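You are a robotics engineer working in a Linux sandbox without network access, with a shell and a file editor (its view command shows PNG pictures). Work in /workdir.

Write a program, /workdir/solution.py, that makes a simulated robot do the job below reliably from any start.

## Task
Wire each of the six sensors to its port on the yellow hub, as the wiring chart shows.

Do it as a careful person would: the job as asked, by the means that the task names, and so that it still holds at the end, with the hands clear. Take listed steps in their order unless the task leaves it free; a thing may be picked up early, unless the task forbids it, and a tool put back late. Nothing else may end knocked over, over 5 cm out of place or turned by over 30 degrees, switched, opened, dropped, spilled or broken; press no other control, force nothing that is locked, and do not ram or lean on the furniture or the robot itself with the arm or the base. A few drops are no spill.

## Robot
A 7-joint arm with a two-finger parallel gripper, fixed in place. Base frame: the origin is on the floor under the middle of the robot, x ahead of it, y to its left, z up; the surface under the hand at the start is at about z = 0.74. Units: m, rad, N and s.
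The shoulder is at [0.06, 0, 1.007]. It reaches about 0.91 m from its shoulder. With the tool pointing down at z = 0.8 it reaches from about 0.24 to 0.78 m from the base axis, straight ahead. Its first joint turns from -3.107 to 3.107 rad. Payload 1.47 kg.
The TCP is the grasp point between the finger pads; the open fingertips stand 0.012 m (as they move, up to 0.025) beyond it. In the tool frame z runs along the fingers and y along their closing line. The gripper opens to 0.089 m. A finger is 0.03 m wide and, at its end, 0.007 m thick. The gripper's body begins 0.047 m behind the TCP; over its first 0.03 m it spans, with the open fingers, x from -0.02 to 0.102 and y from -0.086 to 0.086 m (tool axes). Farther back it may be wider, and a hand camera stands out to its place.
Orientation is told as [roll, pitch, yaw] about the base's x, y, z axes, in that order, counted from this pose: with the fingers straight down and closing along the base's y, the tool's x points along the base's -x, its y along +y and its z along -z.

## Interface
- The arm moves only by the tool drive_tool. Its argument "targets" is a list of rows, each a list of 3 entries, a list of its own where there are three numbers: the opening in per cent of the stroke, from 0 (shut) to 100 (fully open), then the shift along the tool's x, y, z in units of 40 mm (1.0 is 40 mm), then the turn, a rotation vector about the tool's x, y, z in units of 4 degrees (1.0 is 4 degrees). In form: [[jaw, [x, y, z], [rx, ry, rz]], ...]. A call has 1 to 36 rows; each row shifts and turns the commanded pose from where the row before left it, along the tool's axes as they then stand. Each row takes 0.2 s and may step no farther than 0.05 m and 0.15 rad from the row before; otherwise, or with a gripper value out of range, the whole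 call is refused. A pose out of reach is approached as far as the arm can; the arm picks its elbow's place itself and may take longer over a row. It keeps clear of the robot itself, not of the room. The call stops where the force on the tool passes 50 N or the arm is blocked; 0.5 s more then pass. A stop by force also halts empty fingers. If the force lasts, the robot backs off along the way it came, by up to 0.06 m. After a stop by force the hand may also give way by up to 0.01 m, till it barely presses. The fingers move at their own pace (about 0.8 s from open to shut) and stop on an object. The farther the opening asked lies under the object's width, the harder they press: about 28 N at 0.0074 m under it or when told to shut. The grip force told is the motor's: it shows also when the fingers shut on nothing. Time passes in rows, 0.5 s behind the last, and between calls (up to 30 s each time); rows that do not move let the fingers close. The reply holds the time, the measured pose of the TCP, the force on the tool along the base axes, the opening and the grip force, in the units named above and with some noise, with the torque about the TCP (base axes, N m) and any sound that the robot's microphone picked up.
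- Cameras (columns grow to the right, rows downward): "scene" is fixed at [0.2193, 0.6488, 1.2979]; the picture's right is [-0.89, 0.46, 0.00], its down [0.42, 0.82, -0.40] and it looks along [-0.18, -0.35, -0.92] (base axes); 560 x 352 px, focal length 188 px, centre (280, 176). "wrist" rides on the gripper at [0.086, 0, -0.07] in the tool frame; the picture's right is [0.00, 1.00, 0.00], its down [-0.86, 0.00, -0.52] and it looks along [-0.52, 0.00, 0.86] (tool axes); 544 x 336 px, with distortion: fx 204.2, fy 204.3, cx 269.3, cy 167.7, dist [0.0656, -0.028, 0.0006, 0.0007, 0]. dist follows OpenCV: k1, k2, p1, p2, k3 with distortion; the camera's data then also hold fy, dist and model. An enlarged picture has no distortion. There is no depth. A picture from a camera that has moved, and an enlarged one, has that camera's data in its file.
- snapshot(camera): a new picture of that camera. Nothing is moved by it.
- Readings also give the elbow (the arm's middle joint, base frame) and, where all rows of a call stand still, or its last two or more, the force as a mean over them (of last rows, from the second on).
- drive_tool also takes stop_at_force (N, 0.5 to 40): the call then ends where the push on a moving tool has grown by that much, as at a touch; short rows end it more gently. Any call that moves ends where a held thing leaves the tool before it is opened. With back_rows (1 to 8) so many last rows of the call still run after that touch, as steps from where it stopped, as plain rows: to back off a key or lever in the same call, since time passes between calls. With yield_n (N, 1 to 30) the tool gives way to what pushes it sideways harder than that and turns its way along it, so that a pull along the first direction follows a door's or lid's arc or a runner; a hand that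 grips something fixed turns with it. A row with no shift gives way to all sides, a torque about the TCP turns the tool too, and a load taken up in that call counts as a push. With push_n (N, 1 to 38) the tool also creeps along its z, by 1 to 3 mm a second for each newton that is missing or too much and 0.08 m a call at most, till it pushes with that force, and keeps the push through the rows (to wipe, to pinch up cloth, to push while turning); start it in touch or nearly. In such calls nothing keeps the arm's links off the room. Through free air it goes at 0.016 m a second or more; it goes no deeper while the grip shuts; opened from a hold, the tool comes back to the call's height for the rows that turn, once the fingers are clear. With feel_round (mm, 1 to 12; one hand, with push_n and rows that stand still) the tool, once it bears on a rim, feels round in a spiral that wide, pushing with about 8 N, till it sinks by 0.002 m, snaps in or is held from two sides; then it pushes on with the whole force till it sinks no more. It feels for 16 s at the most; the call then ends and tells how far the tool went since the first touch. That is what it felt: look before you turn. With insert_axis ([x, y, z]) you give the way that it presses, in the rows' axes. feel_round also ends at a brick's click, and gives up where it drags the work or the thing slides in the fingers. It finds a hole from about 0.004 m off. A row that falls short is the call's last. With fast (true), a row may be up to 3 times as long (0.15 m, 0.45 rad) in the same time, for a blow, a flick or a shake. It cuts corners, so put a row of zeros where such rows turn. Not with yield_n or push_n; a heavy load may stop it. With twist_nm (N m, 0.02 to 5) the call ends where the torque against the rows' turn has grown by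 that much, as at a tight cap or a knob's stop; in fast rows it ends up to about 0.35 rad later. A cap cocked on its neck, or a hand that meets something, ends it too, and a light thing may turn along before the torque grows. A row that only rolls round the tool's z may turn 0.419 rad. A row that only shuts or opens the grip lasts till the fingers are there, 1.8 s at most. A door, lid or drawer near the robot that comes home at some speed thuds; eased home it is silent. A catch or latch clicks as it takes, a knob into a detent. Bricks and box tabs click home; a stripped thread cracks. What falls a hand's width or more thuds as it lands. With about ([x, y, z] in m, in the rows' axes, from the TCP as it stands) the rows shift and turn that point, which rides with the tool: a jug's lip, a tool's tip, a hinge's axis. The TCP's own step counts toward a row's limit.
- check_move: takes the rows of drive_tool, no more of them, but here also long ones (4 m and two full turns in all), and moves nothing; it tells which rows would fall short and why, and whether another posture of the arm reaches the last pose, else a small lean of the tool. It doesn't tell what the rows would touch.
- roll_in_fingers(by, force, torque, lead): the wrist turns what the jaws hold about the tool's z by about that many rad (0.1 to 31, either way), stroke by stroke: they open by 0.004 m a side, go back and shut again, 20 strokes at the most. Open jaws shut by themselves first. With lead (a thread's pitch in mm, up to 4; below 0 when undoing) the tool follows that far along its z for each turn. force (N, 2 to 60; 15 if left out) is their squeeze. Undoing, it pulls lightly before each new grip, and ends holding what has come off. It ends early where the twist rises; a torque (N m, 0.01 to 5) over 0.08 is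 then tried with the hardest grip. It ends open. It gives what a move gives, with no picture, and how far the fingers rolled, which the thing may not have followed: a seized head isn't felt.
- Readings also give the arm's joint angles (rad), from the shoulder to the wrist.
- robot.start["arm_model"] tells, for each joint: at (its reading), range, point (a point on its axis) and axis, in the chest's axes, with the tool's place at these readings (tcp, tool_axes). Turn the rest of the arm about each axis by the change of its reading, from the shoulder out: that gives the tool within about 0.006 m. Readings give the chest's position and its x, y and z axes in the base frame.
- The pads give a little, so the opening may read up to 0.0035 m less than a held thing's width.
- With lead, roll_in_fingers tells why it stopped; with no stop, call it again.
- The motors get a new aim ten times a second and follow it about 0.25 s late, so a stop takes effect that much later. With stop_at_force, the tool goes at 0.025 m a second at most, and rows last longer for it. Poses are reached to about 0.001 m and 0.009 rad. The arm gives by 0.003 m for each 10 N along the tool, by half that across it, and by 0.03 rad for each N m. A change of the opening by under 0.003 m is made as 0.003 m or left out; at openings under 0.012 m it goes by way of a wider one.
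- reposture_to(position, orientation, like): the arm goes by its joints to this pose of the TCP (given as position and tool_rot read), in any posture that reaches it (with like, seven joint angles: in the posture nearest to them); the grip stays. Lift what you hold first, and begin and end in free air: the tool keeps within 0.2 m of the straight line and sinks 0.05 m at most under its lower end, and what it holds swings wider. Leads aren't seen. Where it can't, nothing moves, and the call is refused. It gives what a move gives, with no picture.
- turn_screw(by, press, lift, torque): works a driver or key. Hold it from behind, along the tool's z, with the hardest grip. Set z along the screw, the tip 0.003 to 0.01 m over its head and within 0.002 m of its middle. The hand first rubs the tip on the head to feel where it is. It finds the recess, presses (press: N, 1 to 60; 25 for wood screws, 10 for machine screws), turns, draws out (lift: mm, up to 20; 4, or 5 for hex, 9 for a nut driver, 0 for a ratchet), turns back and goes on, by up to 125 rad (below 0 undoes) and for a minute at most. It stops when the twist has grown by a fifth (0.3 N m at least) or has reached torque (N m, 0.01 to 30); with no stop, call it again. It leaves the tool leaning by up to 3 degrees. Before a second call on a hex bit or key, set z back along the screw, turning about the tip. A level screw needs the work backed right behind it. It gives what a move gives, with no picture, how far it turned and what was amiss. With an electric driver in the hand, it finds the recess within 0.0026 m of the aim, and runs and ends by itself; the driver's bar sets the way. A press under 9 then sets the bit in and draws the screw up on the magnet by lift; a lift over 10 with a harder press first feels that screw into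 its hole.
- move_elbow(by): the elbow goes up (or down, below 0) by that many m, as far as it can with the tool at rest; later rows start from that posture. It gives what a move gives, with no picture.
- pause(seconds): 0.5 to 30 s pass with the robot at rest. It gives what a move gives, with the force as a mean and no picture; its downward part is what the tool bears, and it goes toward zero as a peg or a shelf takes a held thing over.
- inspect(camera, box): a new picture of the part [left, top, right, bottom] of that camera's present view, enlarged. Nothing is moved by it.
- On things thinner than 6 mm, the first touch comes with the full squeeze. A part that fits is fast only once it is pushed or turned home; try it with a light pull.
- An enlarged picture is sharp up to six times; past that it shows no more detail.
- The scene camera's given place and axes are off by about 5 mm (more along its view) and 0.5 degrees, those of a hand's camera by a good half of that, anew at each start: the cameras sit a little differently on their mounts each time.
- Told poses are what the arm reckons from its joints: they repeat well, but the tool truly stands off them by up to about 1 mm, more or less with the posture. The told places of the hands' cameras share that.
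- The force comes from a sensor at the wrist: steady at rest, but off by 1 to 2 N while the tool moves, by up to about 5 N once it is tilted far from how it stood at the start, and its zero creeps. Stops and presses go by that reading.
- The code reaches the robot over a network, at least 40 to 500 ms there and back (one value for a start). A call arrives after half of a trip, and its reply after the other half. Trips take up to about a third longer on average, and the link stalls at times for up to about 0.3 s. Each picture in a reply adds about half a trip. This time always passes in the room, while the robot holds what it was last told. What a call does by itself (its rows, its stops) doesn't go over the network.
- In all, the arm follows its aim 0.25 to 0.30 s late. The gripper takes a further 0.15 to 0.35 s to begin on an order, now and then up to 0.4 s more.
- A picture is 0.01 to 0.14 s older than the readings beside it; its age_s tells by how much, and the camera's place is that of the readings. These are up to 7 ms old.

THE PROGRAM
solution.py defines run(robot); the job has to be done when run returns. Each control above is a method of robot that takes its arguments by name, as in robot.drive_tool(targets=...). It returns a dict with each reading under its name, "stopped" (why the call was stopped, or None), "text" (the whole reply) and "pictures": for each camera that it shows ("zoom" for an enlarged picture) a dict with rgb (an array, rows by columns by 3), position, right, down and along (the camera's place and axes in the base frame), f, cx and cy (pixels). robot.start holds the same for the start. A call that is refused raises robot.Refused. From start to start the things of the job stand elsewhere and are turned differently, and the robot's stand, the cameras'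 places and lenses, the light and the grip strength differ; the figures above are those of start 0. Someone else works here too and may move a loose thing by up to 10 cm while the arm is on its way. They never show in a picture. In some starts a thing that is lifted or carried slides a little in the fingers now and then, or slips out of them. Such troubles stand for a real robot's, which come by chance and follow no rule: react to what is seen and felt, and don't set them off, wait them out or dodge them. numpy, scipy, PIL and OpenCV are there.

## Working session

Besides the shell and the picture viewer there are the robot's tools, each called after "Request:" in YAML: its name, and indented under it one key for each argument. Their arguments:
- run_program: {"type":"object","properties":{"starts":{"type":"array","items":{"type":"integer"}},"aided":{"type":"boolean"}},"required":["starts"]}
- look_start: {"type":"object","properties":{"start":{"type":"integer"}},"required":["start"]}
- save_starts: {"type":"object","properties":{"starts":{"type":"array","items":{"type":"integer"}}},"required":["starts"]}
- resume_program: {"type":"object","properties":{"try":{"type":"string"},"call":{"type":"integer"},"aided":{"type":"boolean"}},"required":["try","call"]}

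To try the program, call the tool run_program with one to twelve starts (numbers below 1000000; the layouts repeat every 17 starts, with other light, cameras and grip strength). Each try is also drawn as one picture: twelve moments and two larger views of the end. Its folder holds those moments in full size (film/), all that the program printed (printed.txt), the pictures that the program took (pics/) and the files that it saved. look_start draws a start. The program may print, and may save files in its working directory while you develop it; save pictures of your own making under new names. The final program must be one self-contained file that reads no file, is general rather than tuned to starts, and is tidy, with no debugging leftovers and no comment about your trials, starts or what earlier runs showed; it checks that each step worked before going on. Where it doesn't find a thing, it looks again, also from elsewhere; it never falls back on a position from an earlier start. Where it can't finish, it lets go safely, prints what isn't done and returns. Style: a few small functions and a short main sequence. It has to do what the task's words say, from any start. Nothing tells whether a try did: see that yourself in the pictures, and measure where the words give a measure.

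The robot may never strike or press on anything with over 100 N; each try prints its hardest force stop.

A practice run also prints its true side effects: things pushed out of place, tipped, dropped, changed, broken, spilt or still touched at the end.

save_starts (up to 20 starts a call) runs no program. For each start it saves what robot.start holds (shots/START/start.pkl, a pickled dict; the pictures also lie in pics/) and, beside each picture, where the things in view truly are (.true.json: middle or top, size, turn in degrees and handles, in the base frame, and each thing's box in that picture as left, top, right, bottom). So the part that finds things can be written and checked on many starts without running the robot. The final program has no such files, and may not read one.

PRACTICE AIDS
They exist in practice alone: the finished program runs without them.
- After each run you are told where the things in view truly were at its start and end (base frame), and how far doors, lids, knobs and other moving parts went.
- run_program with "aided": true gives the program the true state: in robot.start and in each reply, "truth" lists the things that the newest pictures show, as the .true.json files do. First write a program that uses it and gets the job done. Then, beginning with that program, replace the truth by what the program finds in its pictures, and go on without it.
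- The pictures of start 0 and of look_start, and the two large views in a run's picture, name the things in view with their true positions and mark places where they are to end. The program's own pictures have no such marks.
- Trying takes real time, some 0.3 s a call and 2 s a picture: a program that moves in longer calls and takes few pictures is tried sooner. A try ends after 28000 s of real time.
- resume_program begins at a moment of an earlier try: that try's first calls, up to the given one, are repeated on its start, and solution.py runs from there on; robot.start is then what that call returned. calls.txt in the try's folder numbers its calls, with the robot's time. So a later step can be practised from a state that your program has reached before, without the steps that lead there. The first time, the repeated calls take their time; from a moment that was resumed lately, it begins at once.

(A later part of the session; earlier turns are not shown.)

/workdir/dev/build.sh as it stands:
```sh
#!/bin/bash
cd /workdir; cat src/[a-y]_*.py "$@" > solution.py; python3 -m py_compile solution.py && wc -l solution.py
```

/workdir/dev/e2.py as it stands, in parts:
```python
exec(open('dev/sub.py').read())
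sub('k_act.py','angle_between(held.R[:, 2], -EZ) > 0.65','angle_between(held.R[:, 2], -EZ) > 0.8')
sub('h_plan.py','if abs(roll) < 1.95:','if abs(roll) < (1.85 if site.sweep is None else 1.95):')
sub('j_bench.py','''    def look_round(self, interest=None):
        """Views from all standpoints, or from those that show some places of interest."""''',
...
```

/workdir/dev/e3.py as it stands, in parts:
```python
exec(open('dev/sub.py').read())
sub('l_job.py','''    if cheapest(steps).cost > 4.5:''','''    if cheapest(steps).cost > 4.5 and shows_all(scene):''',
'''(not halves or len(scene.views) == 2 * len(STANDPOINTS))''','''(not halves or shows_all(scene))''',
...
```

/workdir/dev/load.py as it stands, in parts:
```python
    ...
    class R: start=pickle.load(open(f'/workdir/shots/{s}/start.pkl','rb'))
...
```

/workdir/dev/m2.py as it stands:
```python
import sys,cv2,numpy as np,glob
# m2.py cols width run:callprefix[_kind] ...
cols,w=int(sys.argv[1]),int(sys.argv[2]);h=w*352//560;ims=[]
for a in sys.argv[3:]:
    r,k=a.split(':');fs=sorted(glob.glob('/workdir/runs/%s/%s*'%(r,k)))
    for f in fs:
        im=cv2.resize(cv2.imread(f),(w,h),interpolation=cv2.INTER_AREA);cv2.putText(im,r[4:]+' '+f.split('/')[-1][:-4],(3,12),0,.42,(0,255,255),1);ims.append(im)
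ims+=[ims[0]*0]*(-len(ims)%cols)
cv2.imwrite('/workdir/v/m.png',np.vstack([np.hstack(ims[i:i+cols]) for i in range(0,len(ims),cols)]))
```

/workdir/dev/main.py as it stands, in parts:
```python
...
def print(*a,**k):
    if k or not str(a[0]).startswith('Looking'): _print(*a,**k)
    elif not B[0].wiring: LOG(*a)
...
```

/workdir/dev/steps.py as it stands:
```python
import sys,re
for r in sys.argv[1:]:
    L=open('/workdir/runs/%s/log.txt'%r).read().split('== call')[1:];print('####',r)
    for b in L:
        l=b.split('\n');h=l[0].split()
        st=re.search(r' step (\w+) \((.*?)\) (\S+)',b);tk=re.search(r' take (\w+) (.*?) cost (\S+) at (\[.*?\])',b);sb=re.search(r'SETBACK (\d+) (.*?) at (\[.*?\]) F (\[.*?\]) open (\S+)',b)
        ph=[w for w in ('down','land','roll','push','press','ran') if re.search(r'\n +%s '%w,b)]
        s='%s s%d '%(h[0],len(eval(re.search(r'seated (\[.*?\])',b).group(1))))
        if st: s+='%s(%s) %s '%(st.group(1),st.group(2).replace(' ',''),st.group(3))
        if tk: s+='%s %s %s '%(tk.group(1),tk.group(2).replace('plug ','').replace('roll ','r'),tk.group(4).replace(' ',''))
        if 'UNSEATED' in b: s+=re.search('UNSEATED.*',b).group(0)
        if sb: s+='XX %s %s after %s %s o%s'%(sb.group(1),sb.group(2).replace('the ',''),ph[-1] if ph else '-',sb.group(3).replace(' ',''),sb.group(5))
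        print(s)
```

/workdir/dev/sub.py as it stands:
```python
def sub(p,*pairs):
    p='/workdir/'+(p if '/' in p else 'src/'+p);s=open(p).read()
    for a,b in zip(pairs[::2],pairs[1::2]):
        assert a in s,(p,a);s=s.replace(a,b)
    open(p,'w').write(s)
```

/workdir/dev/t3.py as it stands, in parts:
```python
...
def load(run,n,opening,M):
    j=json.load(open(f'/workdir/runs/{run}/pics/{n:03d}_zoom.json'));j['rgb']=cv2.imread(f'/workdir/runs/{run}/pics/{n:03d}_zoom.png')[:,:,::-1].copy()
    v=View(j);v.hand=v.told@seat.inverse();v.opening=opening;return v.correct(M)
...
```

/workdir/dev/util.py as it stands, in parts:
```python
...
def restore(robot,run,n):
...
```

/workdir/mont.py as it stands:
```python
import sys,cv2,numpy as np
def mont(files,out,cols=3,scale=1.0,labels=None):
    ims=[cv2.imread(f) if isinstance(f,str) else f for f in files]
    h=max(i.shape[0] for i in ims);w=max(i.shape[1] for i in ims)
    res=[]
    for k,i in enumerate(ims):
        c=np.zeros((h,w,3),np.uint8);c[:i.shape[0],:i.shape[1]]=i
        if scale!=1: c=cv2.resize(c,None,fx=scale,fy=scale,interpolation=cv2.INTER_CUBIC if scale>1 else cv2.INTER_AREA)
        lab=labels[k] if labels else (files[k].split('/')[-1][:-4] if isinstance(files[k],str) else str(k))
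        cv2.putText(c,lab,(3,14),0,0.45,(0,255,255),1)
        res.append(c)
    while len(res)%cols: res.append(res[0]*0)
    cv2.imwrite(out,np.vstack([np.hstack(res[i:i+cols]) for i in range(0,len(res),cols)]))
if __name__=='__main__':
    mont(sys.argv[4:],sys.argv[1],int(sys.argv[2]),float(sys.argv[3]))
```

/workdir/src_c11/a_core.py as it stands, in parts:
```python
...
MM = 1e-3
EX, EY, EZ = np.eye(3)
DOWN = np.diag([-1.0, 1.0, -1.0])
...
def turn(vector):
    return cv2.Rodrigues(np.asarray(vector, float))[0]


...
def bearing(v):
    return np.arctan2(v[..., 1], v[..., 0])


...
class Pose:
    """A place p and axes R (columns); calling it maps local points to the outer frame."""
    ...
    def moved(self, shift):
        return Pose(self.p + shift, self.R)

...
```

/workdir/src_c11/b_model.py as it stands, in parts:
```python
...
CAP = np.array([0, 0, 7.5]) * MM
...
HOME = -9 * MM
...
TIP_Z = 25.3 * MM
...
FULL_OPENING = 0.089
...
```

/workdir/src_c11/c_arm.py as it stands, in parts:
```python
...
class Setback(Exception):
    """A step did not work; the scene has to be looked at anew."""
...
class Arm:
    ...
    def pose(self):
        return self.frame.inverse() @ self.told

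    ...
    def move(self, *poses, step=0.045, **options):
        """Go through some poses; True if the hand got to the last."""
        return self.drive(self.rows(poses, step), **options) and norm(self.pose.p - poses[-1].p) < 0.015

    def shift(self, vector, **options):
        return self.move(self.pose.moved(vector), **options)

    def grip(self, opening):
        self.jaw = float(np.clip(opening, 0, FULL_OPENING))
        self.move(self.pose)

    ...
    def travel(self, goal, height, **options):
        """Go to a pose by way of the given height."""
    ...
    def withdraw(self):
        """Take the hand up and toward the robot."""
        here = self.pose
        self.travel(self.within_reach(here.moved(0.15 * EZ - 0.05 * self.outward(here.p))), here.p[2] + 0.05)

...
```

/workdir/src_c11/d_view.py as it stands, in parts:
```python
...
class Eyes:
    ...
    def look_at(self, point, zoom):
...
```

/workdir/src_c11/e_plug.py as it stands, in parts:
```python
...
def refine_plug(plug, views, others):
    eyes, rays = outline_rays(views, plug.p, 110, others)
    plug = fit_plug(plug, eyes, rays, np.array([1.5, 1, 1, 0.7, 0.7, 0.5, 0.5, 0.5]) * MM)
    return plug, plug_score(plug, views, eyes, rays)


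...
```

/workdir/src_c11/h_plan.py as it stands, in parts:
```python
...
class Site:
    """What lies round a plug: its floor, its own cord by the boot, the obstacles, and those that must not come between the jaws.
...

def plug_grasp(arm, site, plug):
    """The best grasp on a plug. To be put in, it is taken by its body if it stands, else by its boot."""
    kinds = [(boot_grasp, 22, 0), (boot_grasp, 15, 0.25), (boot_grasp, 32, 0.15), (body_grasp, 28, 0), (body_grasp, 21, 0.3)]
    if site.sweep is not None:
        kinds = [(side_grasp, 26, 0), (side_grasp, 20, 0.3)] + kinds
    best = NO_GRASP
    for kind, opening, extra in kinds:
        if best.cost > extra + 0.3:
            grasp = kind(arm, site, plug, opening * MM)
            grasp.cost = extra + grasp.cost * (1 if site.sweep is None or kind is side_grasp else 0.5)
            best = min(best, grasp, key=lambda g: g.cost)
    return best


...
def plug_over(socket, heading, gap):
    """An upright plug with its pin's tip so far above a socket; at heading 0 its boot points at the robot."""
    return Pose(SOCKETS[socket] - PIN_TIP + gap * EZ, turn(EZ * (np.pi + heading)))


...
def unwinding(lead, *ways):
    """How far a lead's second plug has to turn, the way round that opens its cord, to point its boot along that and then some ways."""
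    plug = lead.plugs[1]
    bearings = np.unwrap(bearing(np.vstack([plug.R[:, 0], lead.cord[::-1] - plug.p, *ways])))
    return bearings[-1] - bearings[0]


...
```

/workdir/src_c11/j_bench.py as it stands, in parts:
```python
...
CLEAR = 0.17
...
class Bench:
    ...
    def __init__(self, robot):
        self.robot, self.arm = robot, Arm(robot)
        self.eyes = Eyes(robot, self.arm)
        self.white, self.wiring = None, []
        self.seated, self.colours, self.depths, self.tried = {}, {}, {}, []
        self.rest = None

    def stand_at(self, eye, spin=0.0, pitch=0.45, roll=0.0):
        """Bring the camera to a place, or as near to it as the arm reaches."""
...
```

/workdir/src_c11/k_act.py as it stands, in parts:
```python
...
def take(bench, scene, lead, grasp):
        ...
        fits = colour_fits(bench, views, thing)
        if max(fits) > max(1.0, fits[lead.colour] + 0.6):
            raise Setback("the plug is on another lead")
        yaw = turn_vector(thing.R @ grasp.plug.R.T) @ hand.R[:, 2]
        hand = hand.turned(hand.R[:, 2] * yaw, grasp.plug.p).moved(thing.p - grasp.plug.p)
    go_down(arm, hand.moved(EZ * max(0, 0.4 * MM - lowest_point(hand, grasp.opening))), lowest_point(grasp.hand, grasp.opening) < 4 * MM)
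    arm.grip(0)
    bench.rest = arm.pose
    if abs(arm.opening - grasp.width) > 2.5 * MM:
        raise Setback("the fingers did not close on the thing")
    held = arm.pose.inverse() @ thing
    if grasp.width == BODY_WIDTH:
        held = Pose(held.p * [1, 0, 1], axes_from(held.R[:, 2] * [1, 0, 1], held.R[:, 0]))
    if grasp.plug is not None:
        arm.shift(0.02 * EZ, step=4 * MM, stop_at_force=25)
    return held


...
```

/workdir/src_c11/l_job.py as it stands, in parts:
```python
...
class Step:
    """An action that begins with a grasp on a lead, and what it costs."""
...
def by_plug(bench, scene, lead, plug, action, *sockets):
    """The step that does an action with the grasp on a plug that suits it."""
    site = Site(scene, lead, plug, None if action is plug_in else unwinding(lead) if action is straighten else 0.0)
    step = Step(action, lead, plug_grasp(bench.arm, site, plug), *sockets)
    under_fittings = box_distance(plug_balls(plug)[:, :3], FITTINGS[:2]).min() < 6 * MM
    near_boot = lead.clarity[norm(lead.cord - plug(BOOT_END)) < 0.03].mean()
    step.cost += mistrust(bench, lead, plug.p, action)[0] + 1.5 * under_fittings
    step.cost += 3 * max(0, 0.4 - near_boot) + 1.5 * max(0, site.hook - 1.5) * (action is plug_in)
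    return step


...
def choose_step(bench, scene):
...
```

```bash
cd /workdir; python dev/steps.py 037_start52 037_start53 037_start55 037_start56 | cut -c1-170
```

```text
#### 037_start52
49 s0 plug_in(3,7) 1.5 purple w8 r1.70 [127,-369,27] 
113 s1 plug_in(7,3) 1.1 purple w8 r-1.60 [-109,66,28] 
201 s2 lay_plug() 0.1 red w14 r1.60 [-149,213,25] 
275 s2 plug_in(2,10) 1.3 yellow w8 r1.65 [53,371,26] 
339 s3 bring_over(10,2) 2.5 yellow cord 52 [-111,-175,44] 
387 s3 plug_in(10,2) 2.2 yellow w8 r1.68 [-172,-170,40] 
481 s4 plug_in(1,6) 3.8 red w8 r1.41 [198,-20,28] 
543 s5 straighten(6,1) 2.1 red w8 r1.56 [-115,120,27] 
591 s5 plug_in(6,1) 0.4 red w8 r1.69 [-161,324,24] 
683 s6 lay_plug() 4.5 white w14 r1.67 [33,347,26] 
756 s6 plug_in(4,11) 4.6 white w8 r1.53 [201,-34,32] XX 772 cord caught after roll [48,-71,77] o8.2
837 s6 lay_plug() 2.7 white w14 r-1.70 [-31,-248,73] 
909 s6 plug_in(4,11) 2.3 white w8 r-1.48 [188,32,35] XX 927 plug has turned in fingers after push [-23,-74,94] o7.5
991 s6 lay_out() 2.1 white cord 52 [108,-38,43] 
1062 s6 plug_in(4,11) 2.8 white w8 r1.71 [141,-214,29] XX 1078 plug did not turn after roll [24,-77,106] o0.0
1142 s6 lay_out() 1.8 white cord 12 [-107,-191,64] 
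1212 s6 lay_out() 4.8 white cord 50 [146,-7,57] 
1283 s6 lay_out() 4.2 green cord 12 [69,118,65] 
1354 s6 plug_in(4,11) 1.4 black w14 r-0.00 [81,80,53] 
1428 s7 plug_in(11,4) 0.3 black w8 r1.62 [-139,-244,24] 
1517 s8 lay_plug() 6.9 green w14 r2.03 [168,244,30] XX 1531 cord caught after land [114,242,53] o13.9
1596 s8 lay_out() 7.9 green cord 50 [88,205,52] 
1666 s8 lay_plug() 7.5 green w8 r1.34 [197,183,33] 
1741 s8 lay_plug() 8.1 green w14 r1.67 [114,230,29] 
1812 s8 lay_out() 8.3 green cord 54 [106,230,59] 
1882 s8 plug_in(0,8) 6.7 green w8 r-1.69 [179,-48,37] 
1936 s9 plug_in(8,0) 1.3 green w8 r-1.63 [-173,200,28] 
2023 s10 lay_plug() 8.5 white w8 r1.45 [125,32,26] 
2097 s10 lay_plug() 8.4 white w8 r-1.65 [166,80,39] 
2170 s10 plug_in(5,9) 6.6 white w8 r-1.22 [133,40,39] 
2226 s11 bring_over(9,5) 4.3 white cord 32 [-26,49,107] XX 2232 fingers did not close on thing after - [-29,48,107] o0.0
2295 s11 plug_in(5,9) 5.3 white w14 r0.00 [0,-92,85] 
2369 s11 straighten(9,5) 1.7 white w14 r-1.64 [-140,-270,27] 
2413 s11 plug_in(9,5) 0.6 white w8 r-1.56 [-137,-315,30] 
#### 037_start53
50 s0 plug_in(3,7) 1.6 white w8 r0.97 [120,170,28] 
114 s1 plug_in(7,3) 1.6 white w8 r-1.29 [-82,87,38] 
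201 s2 plug_in(2,10) 1.1 black w14 r0.00 [74,77,52] 
278 s3 plug_in(10,2) 0.3 black w8 r1.61 [-209,-179,25] 
365 s4 plug_in(1,6) 3.5 yellow w8 r1.53 [31,370,28] XX 384 plug has turned in fingers after push [-26,58,109] o8.1
449 s4 lay_plug() 3.8 yellow w8 r1.65 [129,81,24] 
523 s4 lay_plug() 4.0 yellow w8 r1.51 [168,-204,25] 
595 s4 plug_in(1,6) 4.0 yellow w8 r1.60 [155,-214,25] 
656 s5 straighten(6,1) 1.8 yellow w14 r-1.74 [-120,198,29] XX 662 fingers did not close on thing after - [-117,198,36] o0.0
725 s5 straighten(6,1) 3.2 yellow w8 r-1.71 [-117,234,25] 
772 s5 straighten(6,1) 4.2 yellow w14 r2.65 [-154,313,28] XX 778 fingers did not close on thing after - [-150,315,37] o2.9
843 s5 straighten(6,1) 3.5 yellow w14 r2.62 [-134,319,31] XX 849 fingers did not close on thing after - [-132,322,37] o3.2
912 s5 straighten(6,1) 3.5 yellow w14 r2.57 [-117,324,38] 
959 s5 plug_in(6,1) 0.7 yellow w8 r1.32 [-77,337,33] XX 983 plug has turned in fingers after push [-29,290,82] o7.5
1050 s5 bring_over(6,1) 2.7 yellow cord 50 [-108,284,42] 
1092 s5 plug_in(6,1) 0.9 yellow w8 r1.46 [-130,243,34] 
1207 s6 lay_out() 4.3 purple cord 50 [50,-315,86] 
1278 s6 lay_plug() 3.5 purple w14 r0.95 [208,-7,25] 
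1351 s6 lay_out() 4.4 red cord 42 [45,-152,65] 
1424 s6 lay_plug() 3.5 red w14 r-1.74 [225,108,29] 
1498 s6 lay_out() 4.2 green cord 52 [56,-46,56] 
1567 s6 plug_in(4,11) 3.9 red w8 r-0.97 [183,-153,44] 
1625 s7 bring_over(11,4) 4.0 red cord 26 [-111,-124,61] 
1670 s7 bring_over(11,4) 3.9 red cord 34 [-134,-128,73] 
1715 s7 straighten(11,4) 2.6 red w8 r-1.88 [-91,-88,32] XX 1722 fingers did not close on thing after - [-91,-90,36] o0.0
1785 s7 bring_over(11,4) 3.3 red cord 50 [-107,-136,29] 
1832 s7 plug_in(11,4) 2.0 red w8 r1.82 [-163,-176,35] XX 1838 fingers did not close on thing after - [-164,-177,35] o2.9
1902 s7 straighten(11,4) 2.6 red w14 r1.71 [-148,-194,32] 
1950 s7 plug_in(11,4) 0.7 red w8 r1.70 [-157,-309,25] 
2037 s8 lay_plug() 7.1 purple w14 r0.94 [127,87,24] 
2110 s8 plug_in(0,8) 7.2 purple w8 r-1.77 [118,-107,29] XX 2114 plug is not where it was after - [112,-113,89] o15.2
2178 s8 lay_plug() 7.3 purple w14 r0.83 [126,49,24] 
2253 s8 lay_out() 7.9 purple cord 54 [123,19,53] 
2324 s8 plug_in(0,8) 6.0 purple w8 r-1.58 [149,-183,38] 
2379 s9 straighten(8,0) 1.7 purple w14 r-1.60 [-124,217,26] 
2423 s9 plug_in(8,0) 0.4 purple w8 r-1.56 [-172,356,34] 
2507 s10 lay_plug() 7.2 green w14 r-1.84 [190,165,31] 
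2584 s10 plug_in(5,9) 6.0 green w8 r-0.82 [137,-28,43] 
2639 s11 bring_over(9,5) 2.9 green cord 50 [-73,-184,83] XX 2646 cord caught after down [-63,-182,113] o2.9
2711 s11 bring_over(9,5) 2.8 green cord 44 [-28,-170,91] XX 2717 fingers did not close on thing after - [-28,-170,91] o1.2
2780 s11 straighten(9,5) 3.4 green w14 r-1.44 [-110,-200,23] 
2823 s11 plug_in(9,5) 0.8 green w8 r1.55 [-158,-346,36] 
#### 037_start55
49 s0 plug_in(3,7) 1.4 purple w8 r-0.12 [96,-274,57] 
106 s1 plug_in(7,3) 0.6 purple w8 r1.45 [-128,131,37] 
189 s2 plug_in(2,10) -0.7 red w14 r-0.00 [76,-123,52] 
269 s3 straighten(10,2) 1.9 red w8 r-1.76 [-159,-99,28] 
318 s3 plug_in(10,2) 0.5 red w8 r-1.70 [-165,-241,27] 
404 s4 lay_out() 4.4 green cord 52 [59,31,50] 
473 s4 plug_in(1,6) 1.8 black w8 r1.59 [122,17,26] 
534 s5 bring_over(6,1) 4.1 black cord 30 [-123,34,31] 
583 s5 straighten(6,1) 2.7 black w8 r-1.65 [-172,58,28] 
629 s5 plug_in(6,1) 0.4 black w8 r-1.52 [-65,355,27] 
718 s6 lay_out() 4.5 yellow cord 8 [55,291,51] 
787 s6 lay_out() 4.6 white cord 58 [57,160,51] 
856 s6 lay_plug() 4.0 white w8 r1.91 [136,251,38] 
926 s6 lay_plug() 4.4 white w14 r-1.60 [124,-49,28] 
1002 s6 plug_in(4,11) 3.0 white w8 r1.13 [175,119,34] 
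1064 s7 straighten(11,4) 1.5 white w14 r1.58 [-118,-233,25] 
1112 s7 plug_in(11,4) 0.5 white w8 r0.88 [-149,-312,28] 
1200 s8 lay_out() 8.0 green cord 12 [158,-179,66] 
1269 s8 lay_out() 8.2 yellow cord 10 [191,147,32] 
1343 s8 plug_in(0,8) 5.7 yellow w8 r1.52 [133,123,27] 
1400 s9 plug_in(8,0) 0.4 yellow w8 r0.95 [-128,262,29] 
1488 s10 lay_out() 8.4 green cord 56 [160,-152,46] 
1558 s10 plug_in(5,9) 6.0 green w8 r0.83 [122,-98,33] 
1616 s11 bring_over(9,5) 3.3 green cord 38 [-109,-151,66] 
1653 s11 bring_over(9,5) 3.1 green cord 42 [-134,-187,86] 
1690 s11 bring_over(9,5) 6.2 green cord 32 [-124,-158,76] 
1728 s11 bring_over(9,5) 3.6 green cord 42 [-139,-209,95] 
1765 s11 bring_over(9,5) 4.8 green cord 46 [-161,-221,69] 
1802 s11 bring_over(9,5) 5.0 green cord 28 [-122,-178,64] 
1840 s11 bring_over(9,5) 7.3 green cord 26 [-103,-169,82] 
1878 s11 plug_in(9,5) inf XX 1878 nothing is seen that can be taken after - [19,-194,206] o88.8
1937 s11 plug_in(5,9) 4.9 green w8 r-0.15 [-15,-107,91] XX 1946 cord caught after down [-88,-207,427] o8.0
2010 s10 lay_out() 4.8 green cord 50 [-59,-75,80] 
2078 s10 plug_in(5,9) 5.8 green w8 r-1.31 [130,59,30] 
2137 s11 straighten(9,5) 1.8 green w14 r1.62 [-125,-259,25] 
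2180 s11 plug_in(9,5) 0.6 green w8 r-1.58 [-176,-346,35] XX 2195 plug has turned in fingers after push [-28,-151,108] o8.0
2260 s11 plug_in(9,5) 1.3 green w8 r1.47 [-152,-313,37] 
#### 037_start56
49 s0 plug_in(4,11) 0.8 purple w8 r1.39 [100,-324,27] 
110 s1 bring_over(11,4) 2.6 purple cord 52 [-119,-248,36] 
151 s1 plug_in(11,4) 0.5 purple w8 r1.34 [-161,-258,27] 
239 s2 lay_out() 1.3 black cord 42 [-8,25,73] 
309 s2 lay_plug() 0.9 yellow w8 r1.63 [168,356,27] 
384 s2 plug_in(3,7) 1.9 black w8 r1.84 [165,16,28] XX 399 plug did not turn after roll [-61,-4,106] o0.0
461 s2 plug_in(3,7) -1.0 black w8 r-1.60 [-80,-1,42] XX 474 plug did not turn after roll [-57,-16,106] o0.0
538 s2 plug_in(3,7) 1.9 black w8 r-0.93 [-218,171,38] 
602 s3 straighten(7,3) 1.5 black w14 r0.74 [-124,123,25] XX 613 cord caught after down [-146,199,64] o13.6
680 s3 straighten(7,3) 1.8 black w14 r1.67 [-128,182,24] 
730 s3 plug_in(7,3) 1.3 black w8 r1.63 [-107,170,27] XX 744 plug did not turn after roll [25,186,107] o0.0
807 s3 bring_over(7,3) 2.9 black cord 42 [14,74,76] 
855 s3 straighten(7,3) 3.0 black w14 r1.65 [-123,208,24] 
906 s3 plug_in(7,3) 0.7 black w8 r1.68 [-163,229,24] XX 918 plug did not turn after roll [33,180,106] o0.0
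980 s3 bring_over(7,3) 3.6 black cord 42 [28,145,129] 
1028 s3 plug_in(7,3) 1.5 black w8 r1.75 [-147,172,35] 
1114 s4 plug_in(2,10) 3.1 green w14 r-0.00 [74,-77,51] 
1172 s5 straighten(10,2) 3.7 green w14 r0.25 [-138,-155,33] 
1225 s5 straighten(10,2) 2.8 green w14 r-1.66 [-151,-213,24] 
1275 s5 plug_in(10,2) 3.2 green w8 r1.50 [-147,-207,39] XX 1287 plug did not turn after roll [39,-190,104] o0.0
1350 s5 plug_in(10,2) 1.8 green w8 r-1.54 [-120,-220,33] 
1441 s6 plug_in(1,6) 1.7 white w8 r1.51 [167,172,27] 
1502 s7 plug_in(6,1) 2.2 white w8 r-1.23 [-107,219,34] XX 1506 plug is not where it was after - [-103,246,87] o22.4
1568 s7 straighten(6,1) 3.3 white w8 r-1.45 [-109,214,33] 
1618 s7 plug_in(6,1) 0.7 white w8 r-1.56 [-173,297,31] 
1708 s8 lay_out() 8.8 yellow cord 8 [43,-188,73] 
1779 s8 lay_out() 9.9 red cord 12 [47,0,62] 
1850 s8 plug_in(0,8) 8.1 red w8 r-1.54 [177,72,38] XX 1867 plug has turned in fingers after push [-29,102,104] o7.6
1932 s8 plug_in(0,8) 3.1 red w8 r-1.30 [-111,71,36] 
1991 s9 bring_over(8,0) 2.9 red cord 44 [-143,208,35] 
2033 s9 straighten(8,0) 2.3 red w8 r1.39 [-206,249,29] XX 2041 fingers did not close on thing after - [-205,249,28] o14.0
2106 s9 straighten(8,0) 3.3 red w8 r1.35 [-210,252,27] XX 2114 fingers did not close on thing after - [-208,253,27] o14.4
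2179 s9 straighten(8,0) 2.1 red w14 r0.92 [-221,223,26] 
2222 s9 plug_in(8,0) 0.4 red w8 r1.49 [-152,365,26] 
2309 s10 lay_out() 10.8 yellow cord 46 [44,-134,137] 
2379 s10 lay_plug() 7.0 yellow w14 r1.62 [139,-58,26] 
2453 s10 lay_out() 8.3 yellow cord 10 [111,-3,46] 
2523 s10 plug_in(5,9) 5.3 yellow w8 r1.60 [118,-16,25] 
2583 s11 straighten(9,5) 1.9 yellow w8 r0.90 [-115,-204,39] 
2624 s11 pull_aside() 1.5 green cord 12 [-8,-139,84] 
2692 s11 plug_in(9,5) 0.3 yellow w8 r1.60 [-150,-333,26] 
```

```bash
cd /workdir; cat > dev/t74.py <<'E'
exec(open('/workdir/dev/load.py').read());exec(open('/workdir/dev/util.py').read())
for a in sys.argv[1:]:
    run,n=a.split(',');b,sc=restore(None,run,int(n));st=choose_step(b,sc);p=st.grasp.plug
    site=Site(sc,st.lead,p,unwinding(st.lead));o=[]
    for kind,op in [(side_grasp,26),(side_grasp,20),(boot_grasp,22),(boot_grasp,15),(boot_grasp,32)]:
        o.append('%s%d %.2f'%(kind.__name__[:4],op,kind(b.arm,site,p,op*MM).cost))
    print(a,st.action.__name__,'boot elev %.2f'%np.arcsin(p.R[2,0]),'hook %.1f sweep %.1f'%(site.hook,site.sweep),o)
E
python dev/t74.py 037_start51,{1475,1543,1582,1690,1835,1904,2097,2166,2274,2343,2422,2676} 037_start56,{2033,2106} 037_start53,{656,772,843,1715} 2>&1 | grep -v Error | cut -c1-200
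```

```text
037_start51,1475 straighten boot elev 1.16 hook 1.8 sweep -2.3 ['side26 3.03', 'side20 3.49', 'boot22 1.51', 'boot15 1.52', 'boot32 1.53']
Traceback (most recent call last):
  File "/workdir/dev/t74.py", line 4, in <module>
    site=Site(sc,st.lead,p,unwinding(st.lead));o=[]
  File "/workdir/src/h_plan.py", line 126, in __init__
    bottom = plug(PLUG_SKIN)[:, 2].min()
             ~~~~^^^^^^^^^^^
```

```bash
cd /workdir; python dev/t74.py 037_start51,{1582,1690,1835,1904,2097,2166,2274,2343,2422,2676} 037_start56,{2033,2106} 037_start53,{656,772,843,1715} 2>&1 | grep -v Error | cut -c1-200;  python dev/m2.py 4 400 037_start56:d204[12]_ 037_start56:d211[45]_ 037_start53:d066[23]_ 037_start53:d077[89]_ 037_start53:d172[23]_ 037_start53:d183[89]_ 037_start51:d343[12]_ 037_start51:d316[89]_f
```

```text
037_start51,1582 straighten boot elev 1.17 hook 1.9 sweep -2.2 ['side26 3.21', 'side20 3.50', 'boot22 1.47', 'boot15 1.49', 'boot32 1.49']
037_start51,1690 straighten boot elev 1.31 hook 1.7 sweep -2.1 ['side26 2.83', 'side20 2.97', 'boot22 1.74', 'boot15 1.75', 'boot32 1.75']
037_start51,1835 straighten boot elev 0.81 hook 1.7 sweep -2.3 ['side26 2.86', 'side20 2.83', 'boot22 1.06', 'boot15 1.07', 'boot32 1.06']
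037_start51,1904 straighten boot elev 0.87 hook 1.8 sweep -2.1 ['side26 3.03', 'side20 3.03', 'boot22 1.15', 'boot15 1.16', 'boot32 1.13']
037_start51,2097 straighten boot elev 1.15 hook 1.8 sweep -2.0 ['side26 2.62', 'side20 3.11', 'boot22 1.48', 'boot15 1.47', 'boot32 1.46']
037_start51,2166 straighten boot elev 0.82 hook 2.0 sweep -2.0 ['side26 2.76', 'side20 2.76', 'boot22 1.10', 'boot15 1.12', 'boot32 1.12']
037_start51,2274 straighten boot elev 1.11 hook 1.8 sweep -2.2 ['side26 2.88', 'side20 2.99', 'boot22 1.40', 'boot15 1.42', 'boot32 1.40']
037_start51,2343 straighten boot elev 1.00 hook 1.8 sweep -2.2 ['side26 3.00', 'side20 3.10', 'boot22 1.26', 'boot15 1.27', 'boot32 1.27']
037_start51,2422 straighten boot elev 1.08 hook 1.8 sweep -2.4 ['side26 2.77', 'side20 3.12', 'boot22 1.39', 'boot15 1.39', 'boot32 1.38']
037_start51,2676 straighten boot elev -0.35 hook 2.0 sweep 2.5 ['side26 0.08', 'side20 0.08', 'boot22 inf', 'boot15 inf', 'boot32 inf']
037_start56,2033 straighten boot elev -0.41 hook 2.2 sweep -2.3 ['side26 3.26', 'side20 2.01', 'boot22 1.51', 'boot15 1.40', 'boot32 2.09']
037_start56,2106 straighten boot elev -0.42 hook 2.2 sweep -2.1 ['side26 2.49', 'side20 0.88', 'boot22 1.04', 'boot15 1.02', 'boot32 1.35']
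037_start53,656 straighten boot elev -0.22 hook 2.8 sweep 2.5 ['side26 0.33', 'side20 0.20', 'boot22 0.80', 'boot15 2.60', 'boot32 0.73']
037_start53,772 straighten boot elev 1.44 hook 1.7 sweep -0.1 ['side26 2.20', 'side20 2.29', 'boot22 inf', 'boot15 inf', 'boot32 inf']
037_start53,843 straighten boot elev 1.16 hook 1.4 sweep 0.2 ['side26 0.22', 'side20 0.32', 'boot22 inf', 'boot15 inf', 'boot32 inf']
037_start53,1715 straighten boot elev 0.39 hook 2.4 sweep 4.9 ['side26 inf', 'side20 inf', 'boot22 2.29', 'boot15 2.31', 'boot32 2.23']
```

View /workdir/v/m.png

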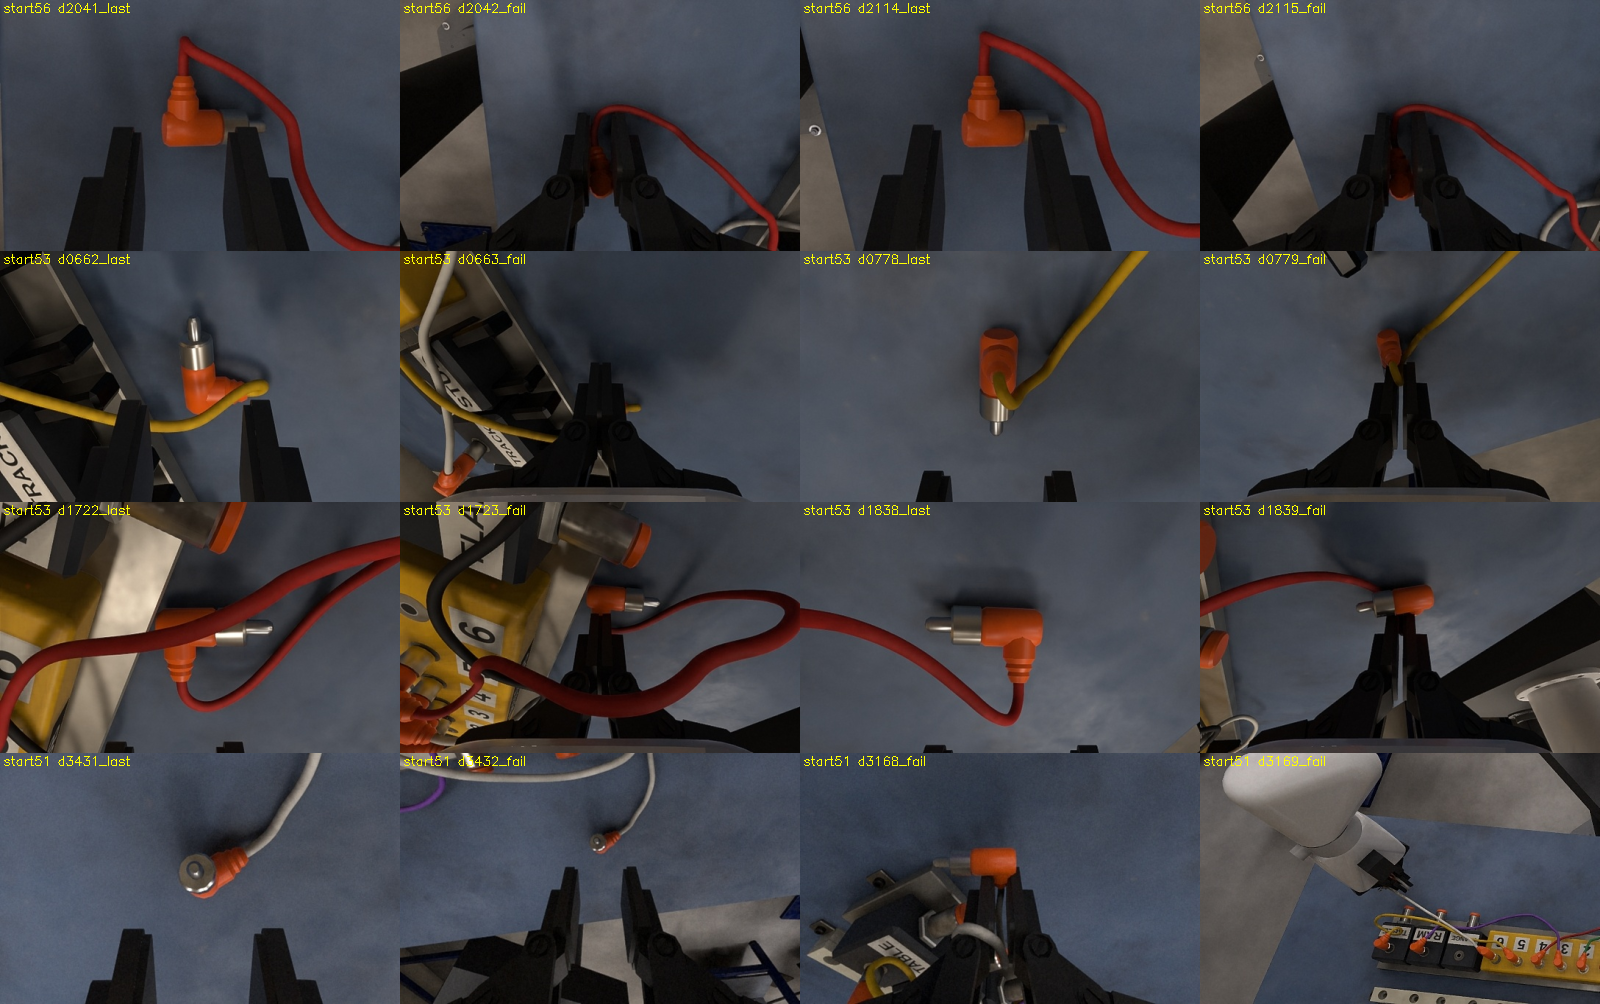

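```bash
cd /workdir; cat src/a_core.py | head -40; cat src/c_arm.py; tail -5 runs/037_start57/calls.txt | cut -c1-200
```

```text
"""Wire the six sensors to the hub's ports, as the wiring chart shows."""
import itertools

import cv2
import numpy as np
from scipy.optimize import linear_sum_assignment
from scipy.spatial.distance import cdist
from scipy.spatial.transform import Rotation

MM = 1e-3
EX, EY, EZ = np.eye(3)
DOWN = np.diag([-1.0, 1.0, -1.0])


# ---------------------------------------------------------------- geometry

def unit(v):
    v = np.asarray(v, float)
    return v / np.maximum(norm(v), 1e-12)[..., None]


def norm(v):
    return np.sqrt(np.einsum("...i,...i", v, v))


def largest(v):
    return np.maximum(np.maximum(v[..., 0], v[..., 1]), v[..., 2])


def turn(vector):
    return cv2.Rodrigues(np.asarray(vector, float))[0]


def turn_vector(matrix):
    return Rotation.from_matrix(matrix).as_rotvec()


def wrap(angle):
    return (angle + np.pi) % (2 * np.pi) - np.pi



# ---------------------------------------------------------------- the arm

class Setback(Exception):
    """A step did not work; the scene has to be looked at anew."""


class Kinematics:
    """Joint model of the arm, used to keep to poses that it reaches with its elbow up."""

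    FREE = [0, 1, 3, 4, 5, 6]

    def __init__(self, start):
        model, chest = start["arm_model"], np.array(start["chest position"])
        self.at = np.array(model["at"])
        self.points = np.array(model["point"]) + chest
        self.axes = unit(model["axis"])
        self.tool = Pose(model["tcp"] + chest, Rotation.from_matrix(np.array(model["tool_axes"]).T).as_matrix())

    def forward(self, joints):
        R, t, points, axes = np.eye(3), np.zeros(3), [], []
        for point, axis, angle in zip(self.points, self.axes, joints - self.at):
            points.append(R @ point + t)
            axes.append(R @ axis)
            Q = turn(axis * angle)
            t, R = t + R @ (point - Q @ point), R @ Q
        return Pose(t, R) @ self.tool, np.array(points), np.array(axes)

    def solve(self, goal, joints):
        joints = np.array(joints, float)
        for _ in range(30):
            pose, points, axes = self.forward(joints)
            error = np.r_[goal.p - pose.p, 0.3 * cv2.Rodrigues(goal.R @ pose.R.T)[0].ravel()]
            if norm(error) < 3e-4:
                return joints
            J = np.vstack([np.cross(axes, pose.p - points).T, 0.3 * axes.T])[:, self.FREE]
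            step = J.T @ np.linalg.solve(J @ J.T + 1e-4 * np.eye(6), error)
            joints[self.FREE] += step * min(1, 0.5 / np.abs(step).max())
        return None

    def posture(self, goal):
        """Elbow-up joint angles for a pose, or None where there are no comfortable ones."""
        wrist = goal.p - 0.25 * goal.R[:, 2] - self.points[0]
        heading = bearing(wrist)
        if norm(wrist) > 0.8:
            return None
        roll = wrap(heading - split_tilt(goal.R)[1] + np.pi)
        joints = self.solve(goal, [heading, 0.4, 0, 1.6, 0, 1.2, roll])
        if joints is None:
            return None
        joints[6] = wrap(joints[6])
        return joints if self.comfortable(joints) else None

    @staticmethod
    def comfortable(joints):
        return 0.6 < joints[3] < 3.0 and abs(joints[4]) < 2.2 and max(0.15, joints[3] - 2.5) < joints[5] < 2.7


def split_tilt(R):
    """A tool orientation as a level turn vector (its lean) and a heading about the vertical."""
    lean = unit(np.cross(-EZ, R[:, 2])) * angle_between(-EZ, R[:, 2])
    upright = turn(-lean) @ R @ DOWN
    return lean, np.arctan2(upright[1, 0], upright[0, 0])


def join_tilt(lean, heading):
    return turn(lean) @ turn(EZ * heading) @ DOWN


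def upright(place, height, R):
    """The hand with its fingers straight down at a height over a place, heading as some axes do."""
    return Pose([place[0], place[1], height], join_tilt(np.zeros(3), split_tilt(R)[1]))


class Arm:
    """Moves the tool along poses given in a working frame."""

    def __init__(self, robot):
        self.robot, self.frame = robot, ORIGIN
        self.model = Kinematics(robot.start)
        self.note(robot.start)
        self.jaw = min(self.opening, FULL_OPENING)

    def note(self, reply):
        self.reply = reply
        self.told = Pose(reply["position"], Rotation.from_euler("xyz", reply["tool_rot"]).as_matrix() @ DOWN)
        self.joints = np.array(reply["joint angles"])
        self.opening = reply["opening"]
        self.force = np.array(reply["ft_force"])
        return reply

    @property
    def pose(self):
        return self.frame.inverse() @ self.told

    def posture(self, pose):
        return self.model.posture(self.frame @ pose)

    def reaches(self, *poses):
        return all(self.posture(pose) is not None for pose in poses)

    def within_reach(self, pose):
        """The pose, or the nearest one at its height that the arm reaches, with the fingers leaning outward if need be."""
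        outward = self.outward(pose.p)
        nearby = (Pose(pose.p + shift * outward, turn(np.cross(outward, EZ) * lean) @ pose.R)
                  for shift, lean in grid(sorted(np.arange(-15, 10) * 0.02, key=abs), [0, 0.15, 0.3, 0.45]))
        return next((near for near in nearby if self.reaches(near)), pose)

    def outward(self, places):
        """The level direction from the shoulder to some places."""
        return unit((places - self.frame.local(self.model.points[0])) * [1, 1, 0])

    def free_turn(self, angle, place):
        """As much of a turn about the vertical as the last joint allows on the way to a place."""
        roll = self.joints[6] + wrap(bearing(self.outward(place)) - bearing(self.outward(self.pose.p)))
        return np.clip(angle, roll - 2.8, roll + 2.8)

    def rows(self, poses, step):
        rows, last, jaw = [], self.pose, 100 * self.jaw / FULL_OPENING
        for pose in poses:
            spin, shift = turn_vector(last.R.T @ pose.R), pose.p - last.p
            count = int(max(1, np.ceil(norm(shift) / step), np.ceil(norm(spin) / 0.145)))
            for k in range(count):
                R = last.R @ turn(spin * k / count)
                rows.append([jaw, (shift @ R / count / 0.04).tolist(), (spin / count / np.radians(4)).tolist()])
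            last = pose
        return rows

    def drive(self, rows, **options):
        """Run rows; True if they all ran."""
        for k in range(0, len(rows), 36):
            if self.note(self.robot.drive_tool(targets=rows[k:k + 36], **options))["stopped"]:
                return False
        return True

    def move(self, *poses, step=0.045, **options):
        """Go through some poses; True if the hand got to the last."""
        return self.drive(self.rows(poses, step), **options) and norm(self.pose.p - poses[-1].p) < 0.015

    def shift(self, vector, **options):
        return self.move(self.pose.moved(vector), **options)

    def grip(self, opening):
        self.jaw = float(np.clip(opening, 0, FULL_OPENING))
        self.move(self.pose)

    def route(self, *goals):
        """Poses from here through the goals that turn the way round that the last joint allows."""
        poses, start, roll = [], self.pose, self.joints[6]
        for goal in goals:
            (lean0, heading0), (lean1, heading1) = split_tilt(start.R), split_tilt(goal.R)
            sweep, end = wrap(heading1 - heading0), self.posture(goal)
            if end is not None and (abs(sweep) > 0.1 or norm((goal.p - start.p)[:2]) > 0.08):
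                sweep += 2 * np.pi * np.round((roll - end[6] - sweep) / (2 * np.pi))
            count = int(max(1, np.ceil(np.hypot(sweep, norm(lean1 - lean0)) / 0.135), np.ceil(norm(goal.p - start.p) / 0.045)))
            poses += [Pose(start.p + (goal.p - start.p) * s, join_tilt(lean0 + (lean1 - lean0) * s, heading0 + sweep * s))
                      for s in np.arange(1, count + 1) / count]
            start, roll = goal, roll - sweep + (0 if end is None else wrap(end[6] - roll + sweep))
        return poses

    def travel(self, goal, height, **options):
        """Go to a pose by way of the given height."""
        here, goals = self.pose, []
        if here.p[2] < height - MM:
            goals.append(here.moved(EZ * (height - here.p[2])))
        if goal.p[2] < height - MM:
            goals.append(self.within_reach(goal.moved(EZ * (height - goal.p[2]))))
        return self.move(*self.route(*goals, goal), **options)

    def withdraw(self):
        """Take the hand up and toward the robot."""
        here = self.pose
        self.travel(self.within_reach(here.moved(0.15 * EZ - 0.05 * self.outward(here.p))), here.p[2] + 0.05)

    def raise_elbow(self):
        """Go back to the elbow-up posture if the arm has drifted from it."""
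        like = self.posture(self.pose)
        if abs(self.joints[2]) > 0.4 and like is not None:
            try:
                self.note(self.robot.reposture_to(position=self.reply["position"], orientation=self.reply["tool_rot"], like=like.tolist()))
            except self.robot.Refused:
                self.note(self.robot.move_elbow(by=0.2))
1958 3200.2 s drive_tool
1959 3200.4 s inspect
1960 3200.7 s inspect
1961 3211.2 s inspect
1962 3213.8 s drive_tool
```

```bash
cd /workdir; cat > /tmp/e.py <<'E'
exec(open('/workdir/dev/sub.py').read())
sub('a_core.py','import itertools\n','import itertools\nfrom collections import Counter\n')
sub('j_bench.py','''        self.rest = None
''','''        self.rest, self.misses = None, Counter()
''')
sub('k_act.py','''> 2.5 * MM:
        raise Setback("the fingers did not close on the thing")
''','''> 2.5 * MM:
        bench.misses[lead.colour, grasp.width] += 1
        raise Setback("the fingers did not close on the thing")
''','''    if grasp.plug is not None:
        arm.shift(0.02 * EZ''','''    if grasp.plug is not None:
        bench.misses.clear()
        arm.shift(0.02 * EZ''')
sub('h_plan.py','''def plug_grasp(arm, site, plug):
    """The best grasp on a plug. To be put in, it is taken by its body if it stands, else by its boot."""''','''def plug_grasp(arm, site, plug, misses):
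    """The best grasp on a plug, given how often each width was missed. To be put in, it is taken by its body if it stands, else by its boot."""''',
'''grasp.cost = extra + grasp.cost * (1''','''grasp.cost = extra + misses.get(grasp.width, 0) + grasp.cost * (1''')
sub('l_job.py','''    step = Step(action, lead, plug_grasp(bench.arm, site, plug), *sockets)
''','''    misses = {width: count for (colour, width), count in bench.misses.items() if colour == lead.colour}
    step = Step(action, lead, plug_grasp(bench.arm, site, plug, misses), *sockets)
''')
E
python /tmp/e.py
cat > dev/exp.py <<'E'

def PROBE(*a): pass
def height(bench,socket):
    p=bench.seated[socket];vs=[]
    bench.arm.jaw=FULL_OPENING
    for dy in (-0.09,0.09,0):
        bench.stand_at(p.p*[1,1,0]+[0.05 if dy else -0.05,dy,0.24],pitch=0.3)
        vs.append(bench.eyes.look_at(p.p,3.5))
    q=refine_plug(p,vs,[o for o in bench.seated.values() if o is not p])[0]
    print('socket',socket,'offset',((q.p-p.p)*1e3).round(1),'axis',q.R[:,2].round(2),'heading %.2f'%bearing(q.R[:,0]))
    cv2.imwrite('e%04d.png'%bench.robot.n,np.hstack([v.rgb[:,:,::-1] for v in vs]))
def twist_press(bench,socket,twists):
    arm=bench.arm
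    ready = Pose(plug_over(socket, 0, HOME)(CAP) + (TIP_Z + 12 * MM) * EZ, turn(EZ * np.pi) @ DOWN)
    arm.travel(ready.moved(0.06 * EZ), CLEAR);arm.grip(0);arm.move(ready, stop_at_force=6)
    idle=arm.force[2];out=[]
    def log(): out.append('%.1f:%.0f m%.2f%s'%((ready.p[2]-arm.pose.p[2])*1e3,arm.force[2]-idle,arm.reply['moment'][2],' SNAP' if 'snap' in arm.reply['text'] else ''))
    while arm.force[2]-idle<22 and len(out)<12:
        arm.move(ready.moved(-EZ*(ready.p[2]-arm.pose.p[2]+5*MM)),step=2.5*MM);log()
    for t in twists:
        arm.move(Pose(arm.pose.p,turn(EZ*t)@arm.pose.R));log()
    for k in range(5):
        arm.shift(EZ*3*MM);log()
    print(' | '.join(out))
    arm.move(ready.moved(.06*EZ))
def run(robot):
    bench,scene=restore(robot,'037_start57',1960)
    height(bench,0);height(bench,9)
    twist_press(bench,0,[0.3,-0.6,0.3]);height(bench,0)
    twist_press(bench,9,[0.3,-0.6,0.3]);height(bench,9)
    twist_press(bench,1,[0.3,-0.6,0.3]);height(bench,1)
    twist_press(bench,0,[]);height(bench,0)
    bench.arm.withdraw()
E
dev/build.sh dev/util.py dev/exp.py
```

```text
2304 solution.py
```

Request:
resume_program:
  try: "037_start57"
  call: 1960

```text
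start 57: the program ran to its end; ended at 3352 s after 107 calls; force stops 1, the hardest at 50 N; side effects: none; picture: runs/038_start57/film.png
truly, at the start (base frame, m): yellow sensor lead middle [0.632, -0.183, 0.766]; orange sensor plug middle [0.663, -0.15, 0.748], turned 31.0 degrees; orange sensor plug middle [0.619, -0.079, 0.746], turned -135.0 degrees; white sensor lead middle [0.632, -0.307, 0.766]; orange sensor plug middle [0.717, -0.213, 0.747], turned 32.0 degrees; orange sensor plug middle [0.533, -0.306, 0.748], turned 136.0 degrees; black sensor lead middle [0.502, -0.322, 0.803]; orange sensor plug middle [0.583, -0.251, 0.749], turned -30.0 degrees; orange sensor plug middle [0.449, -0.39, 0.749], turned 132.0 degrees; green sensor lead middle [0.379, -0.49, 0.772]; orange sensor plug middle [0.458, -0.528, 0.747], turned 129.0 degrees; orange sensor plug middle [0.401, -0.579, 0.747], turned -60.0 degrees; red sensor lead middle [0.246, -0.67, 0.766]; orange sensor plug middle [0.221, -0.72, 0.746], turned -113.0 degrees; orange sensor plug middle [0.268, -0.577, 0.75], turned -58.0 degrees; purple sensor lead middle [0.3, -0.557, 0.772]
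truly, at the end (base frame, m): yellow sensor lead middle [0.397, -0.288, 0.787]; orange sensor plug middle [0.372, -0.396, 0.798], turned 35.0 degrees; orange sensor plug middle [0.534, -0.235, 0.798], turned 73.0 degrees; white sensor lead middle [0.475, -0.211, 0.8]; orange sensor plug middle [0.427, -0.343, 0.798], turned 8.0 degrees; orange sensor plug middle [0.577, -0.193, 0.798], turned 80.0 degrees; black sensor lead middle [0.293, -0.465, 0.842]; orange sensor plug middle [0.319, -0.45, 0.798], turned 46.0 degrees; orange sensor plug middle [0.274, -0.494, 0.798], turned 48.0 degrees; green sensor lead middle [0.296, -0.412, 0.794]; orange sensor plug middle [0.397, -0.372, 0.798], turned 54.0 degrees; orange sensor plug middle [0.237, -0.534, 0.798], turned 3.0 degrees; red sensor lead middle [0.443, -0.3, 0.822]; orange sensor plug middle [0.495, -0.274, 0.798], turned 34.0 degrees; orange sensor plug middle [0.454, -0.316, 0.798], turned -4.0 degrees; purple sensor lead middle [0.228, -0.465, 0.787]
socket 0 offset [ 1.1 -0.7  1.4] axis [ 0.06 -0.04  1.  ] heading 2.19
socket 9 offset [-1.9 -0.7 -0.3] axis [-0.04 -0.02  1.  ] heading 3.12
4.9:-0 m0.04 | 10.8:-0 m0.04 | 12.0:5 m0.04 | 13.5:11 m0.05 | 13.5:19 m0.04 | 13.6:27 m0.03 | 13.8:26 m0.01 | 13.6:26 m0.10 | 13.7:24 m-0.03 | 13.7:19 m0.04 | 13.7:15 m0.04 | 13.5:10 m0.04 | 13.3:6 m0.03 | 13.4:4 m0.04
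socket 0 offset [-1.  -0.2 -0.4] axis [-0.02 -0.    1.  ] heading 2.27
4.6:-0 m0.04 | 9.0:2 m0.04 | 9.9:8 m0.04 | 11.0:13 m0.03 | 13.4:16 m0.05 | 13.4:23 m0.04 | 9.7:4 m0.03 | 10.0:3 m0.05 | 9.9:3 m0.05 | 8.6:0 m0.05 | 4.8:-0 m0.03 | 2.5:-0 m0.04 | -0.7:-0 m0.05 | -3.3:-0 m0.03
socket 9 offset [ 0.1 -0.3 -0.6] axis [0.02 0.01 1.  ] heading -3.09
5.7:0 m0.05 | 9.7:2 m0.05 | 10.6:8 m0.05 | 11.1:15 m0.04 | 13.8:18 m0.05 | 13.8:24 m0.04 | 13.8:24 m-0.01 | 13.8:25 m0.11 | 13.8:25 m-0.01 | 13.8:20 m0.03 | 13.6:15 m0.03 | 13.2:11 m0.03 | 12.8:8 m0.02 | 12.7:4 m0.04
socket 1 offset [-1.7 -0.2 -0.1] axis [-0.05 -0.    1.  ] heading 2.49
5.7:-0 m0.04 | 9.3:2 m0.04 | 10.5:9 m0.05 | 11.0:14 m0.04 | 13.7:17 m0.04 | 13.8:24 m0.00 | 13.8:20 m0.03 | 13.4:16 m0.04 | 12.8:12 m0.05 | 12.7:8 m0.03 | 12.7:5 m0.03
socket 0 offset [-1.6  0.2 -0.8] axis [0.03 0.   1.  ] heading 2.31
```

```bash
cd /workdir; python - <<'E'
s=open('/workdir/dev/exp.py').read()
s=s[:s.index('def run(robot)')].replace('def twist_press(bench,socket,twists):','def twist_press(bench,socket,twists,F=22):').replace('idle<22','idle<F')+'''def run(robot):
    bench,scene=restore(robot,'037_start57',1960)
    twist_press(bench,0,[]);height(bench,0)
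    twist_press(bench,0,[0,0,0,0,0,0]);height(bench,0)
    twist_press(bench,0,[0.3,-0.6,0.3],12);height(bench,0)
    robot.pause(seconds=30);robot.pause(seconds=30);height(bench,0)
    bench.arm.withdraw()
'''
open('/workdir/dev/exp.py','w').write(s)
E
dev/build.sh dev/util.py dev/exp.py
```

```text
2303 solution.py
```

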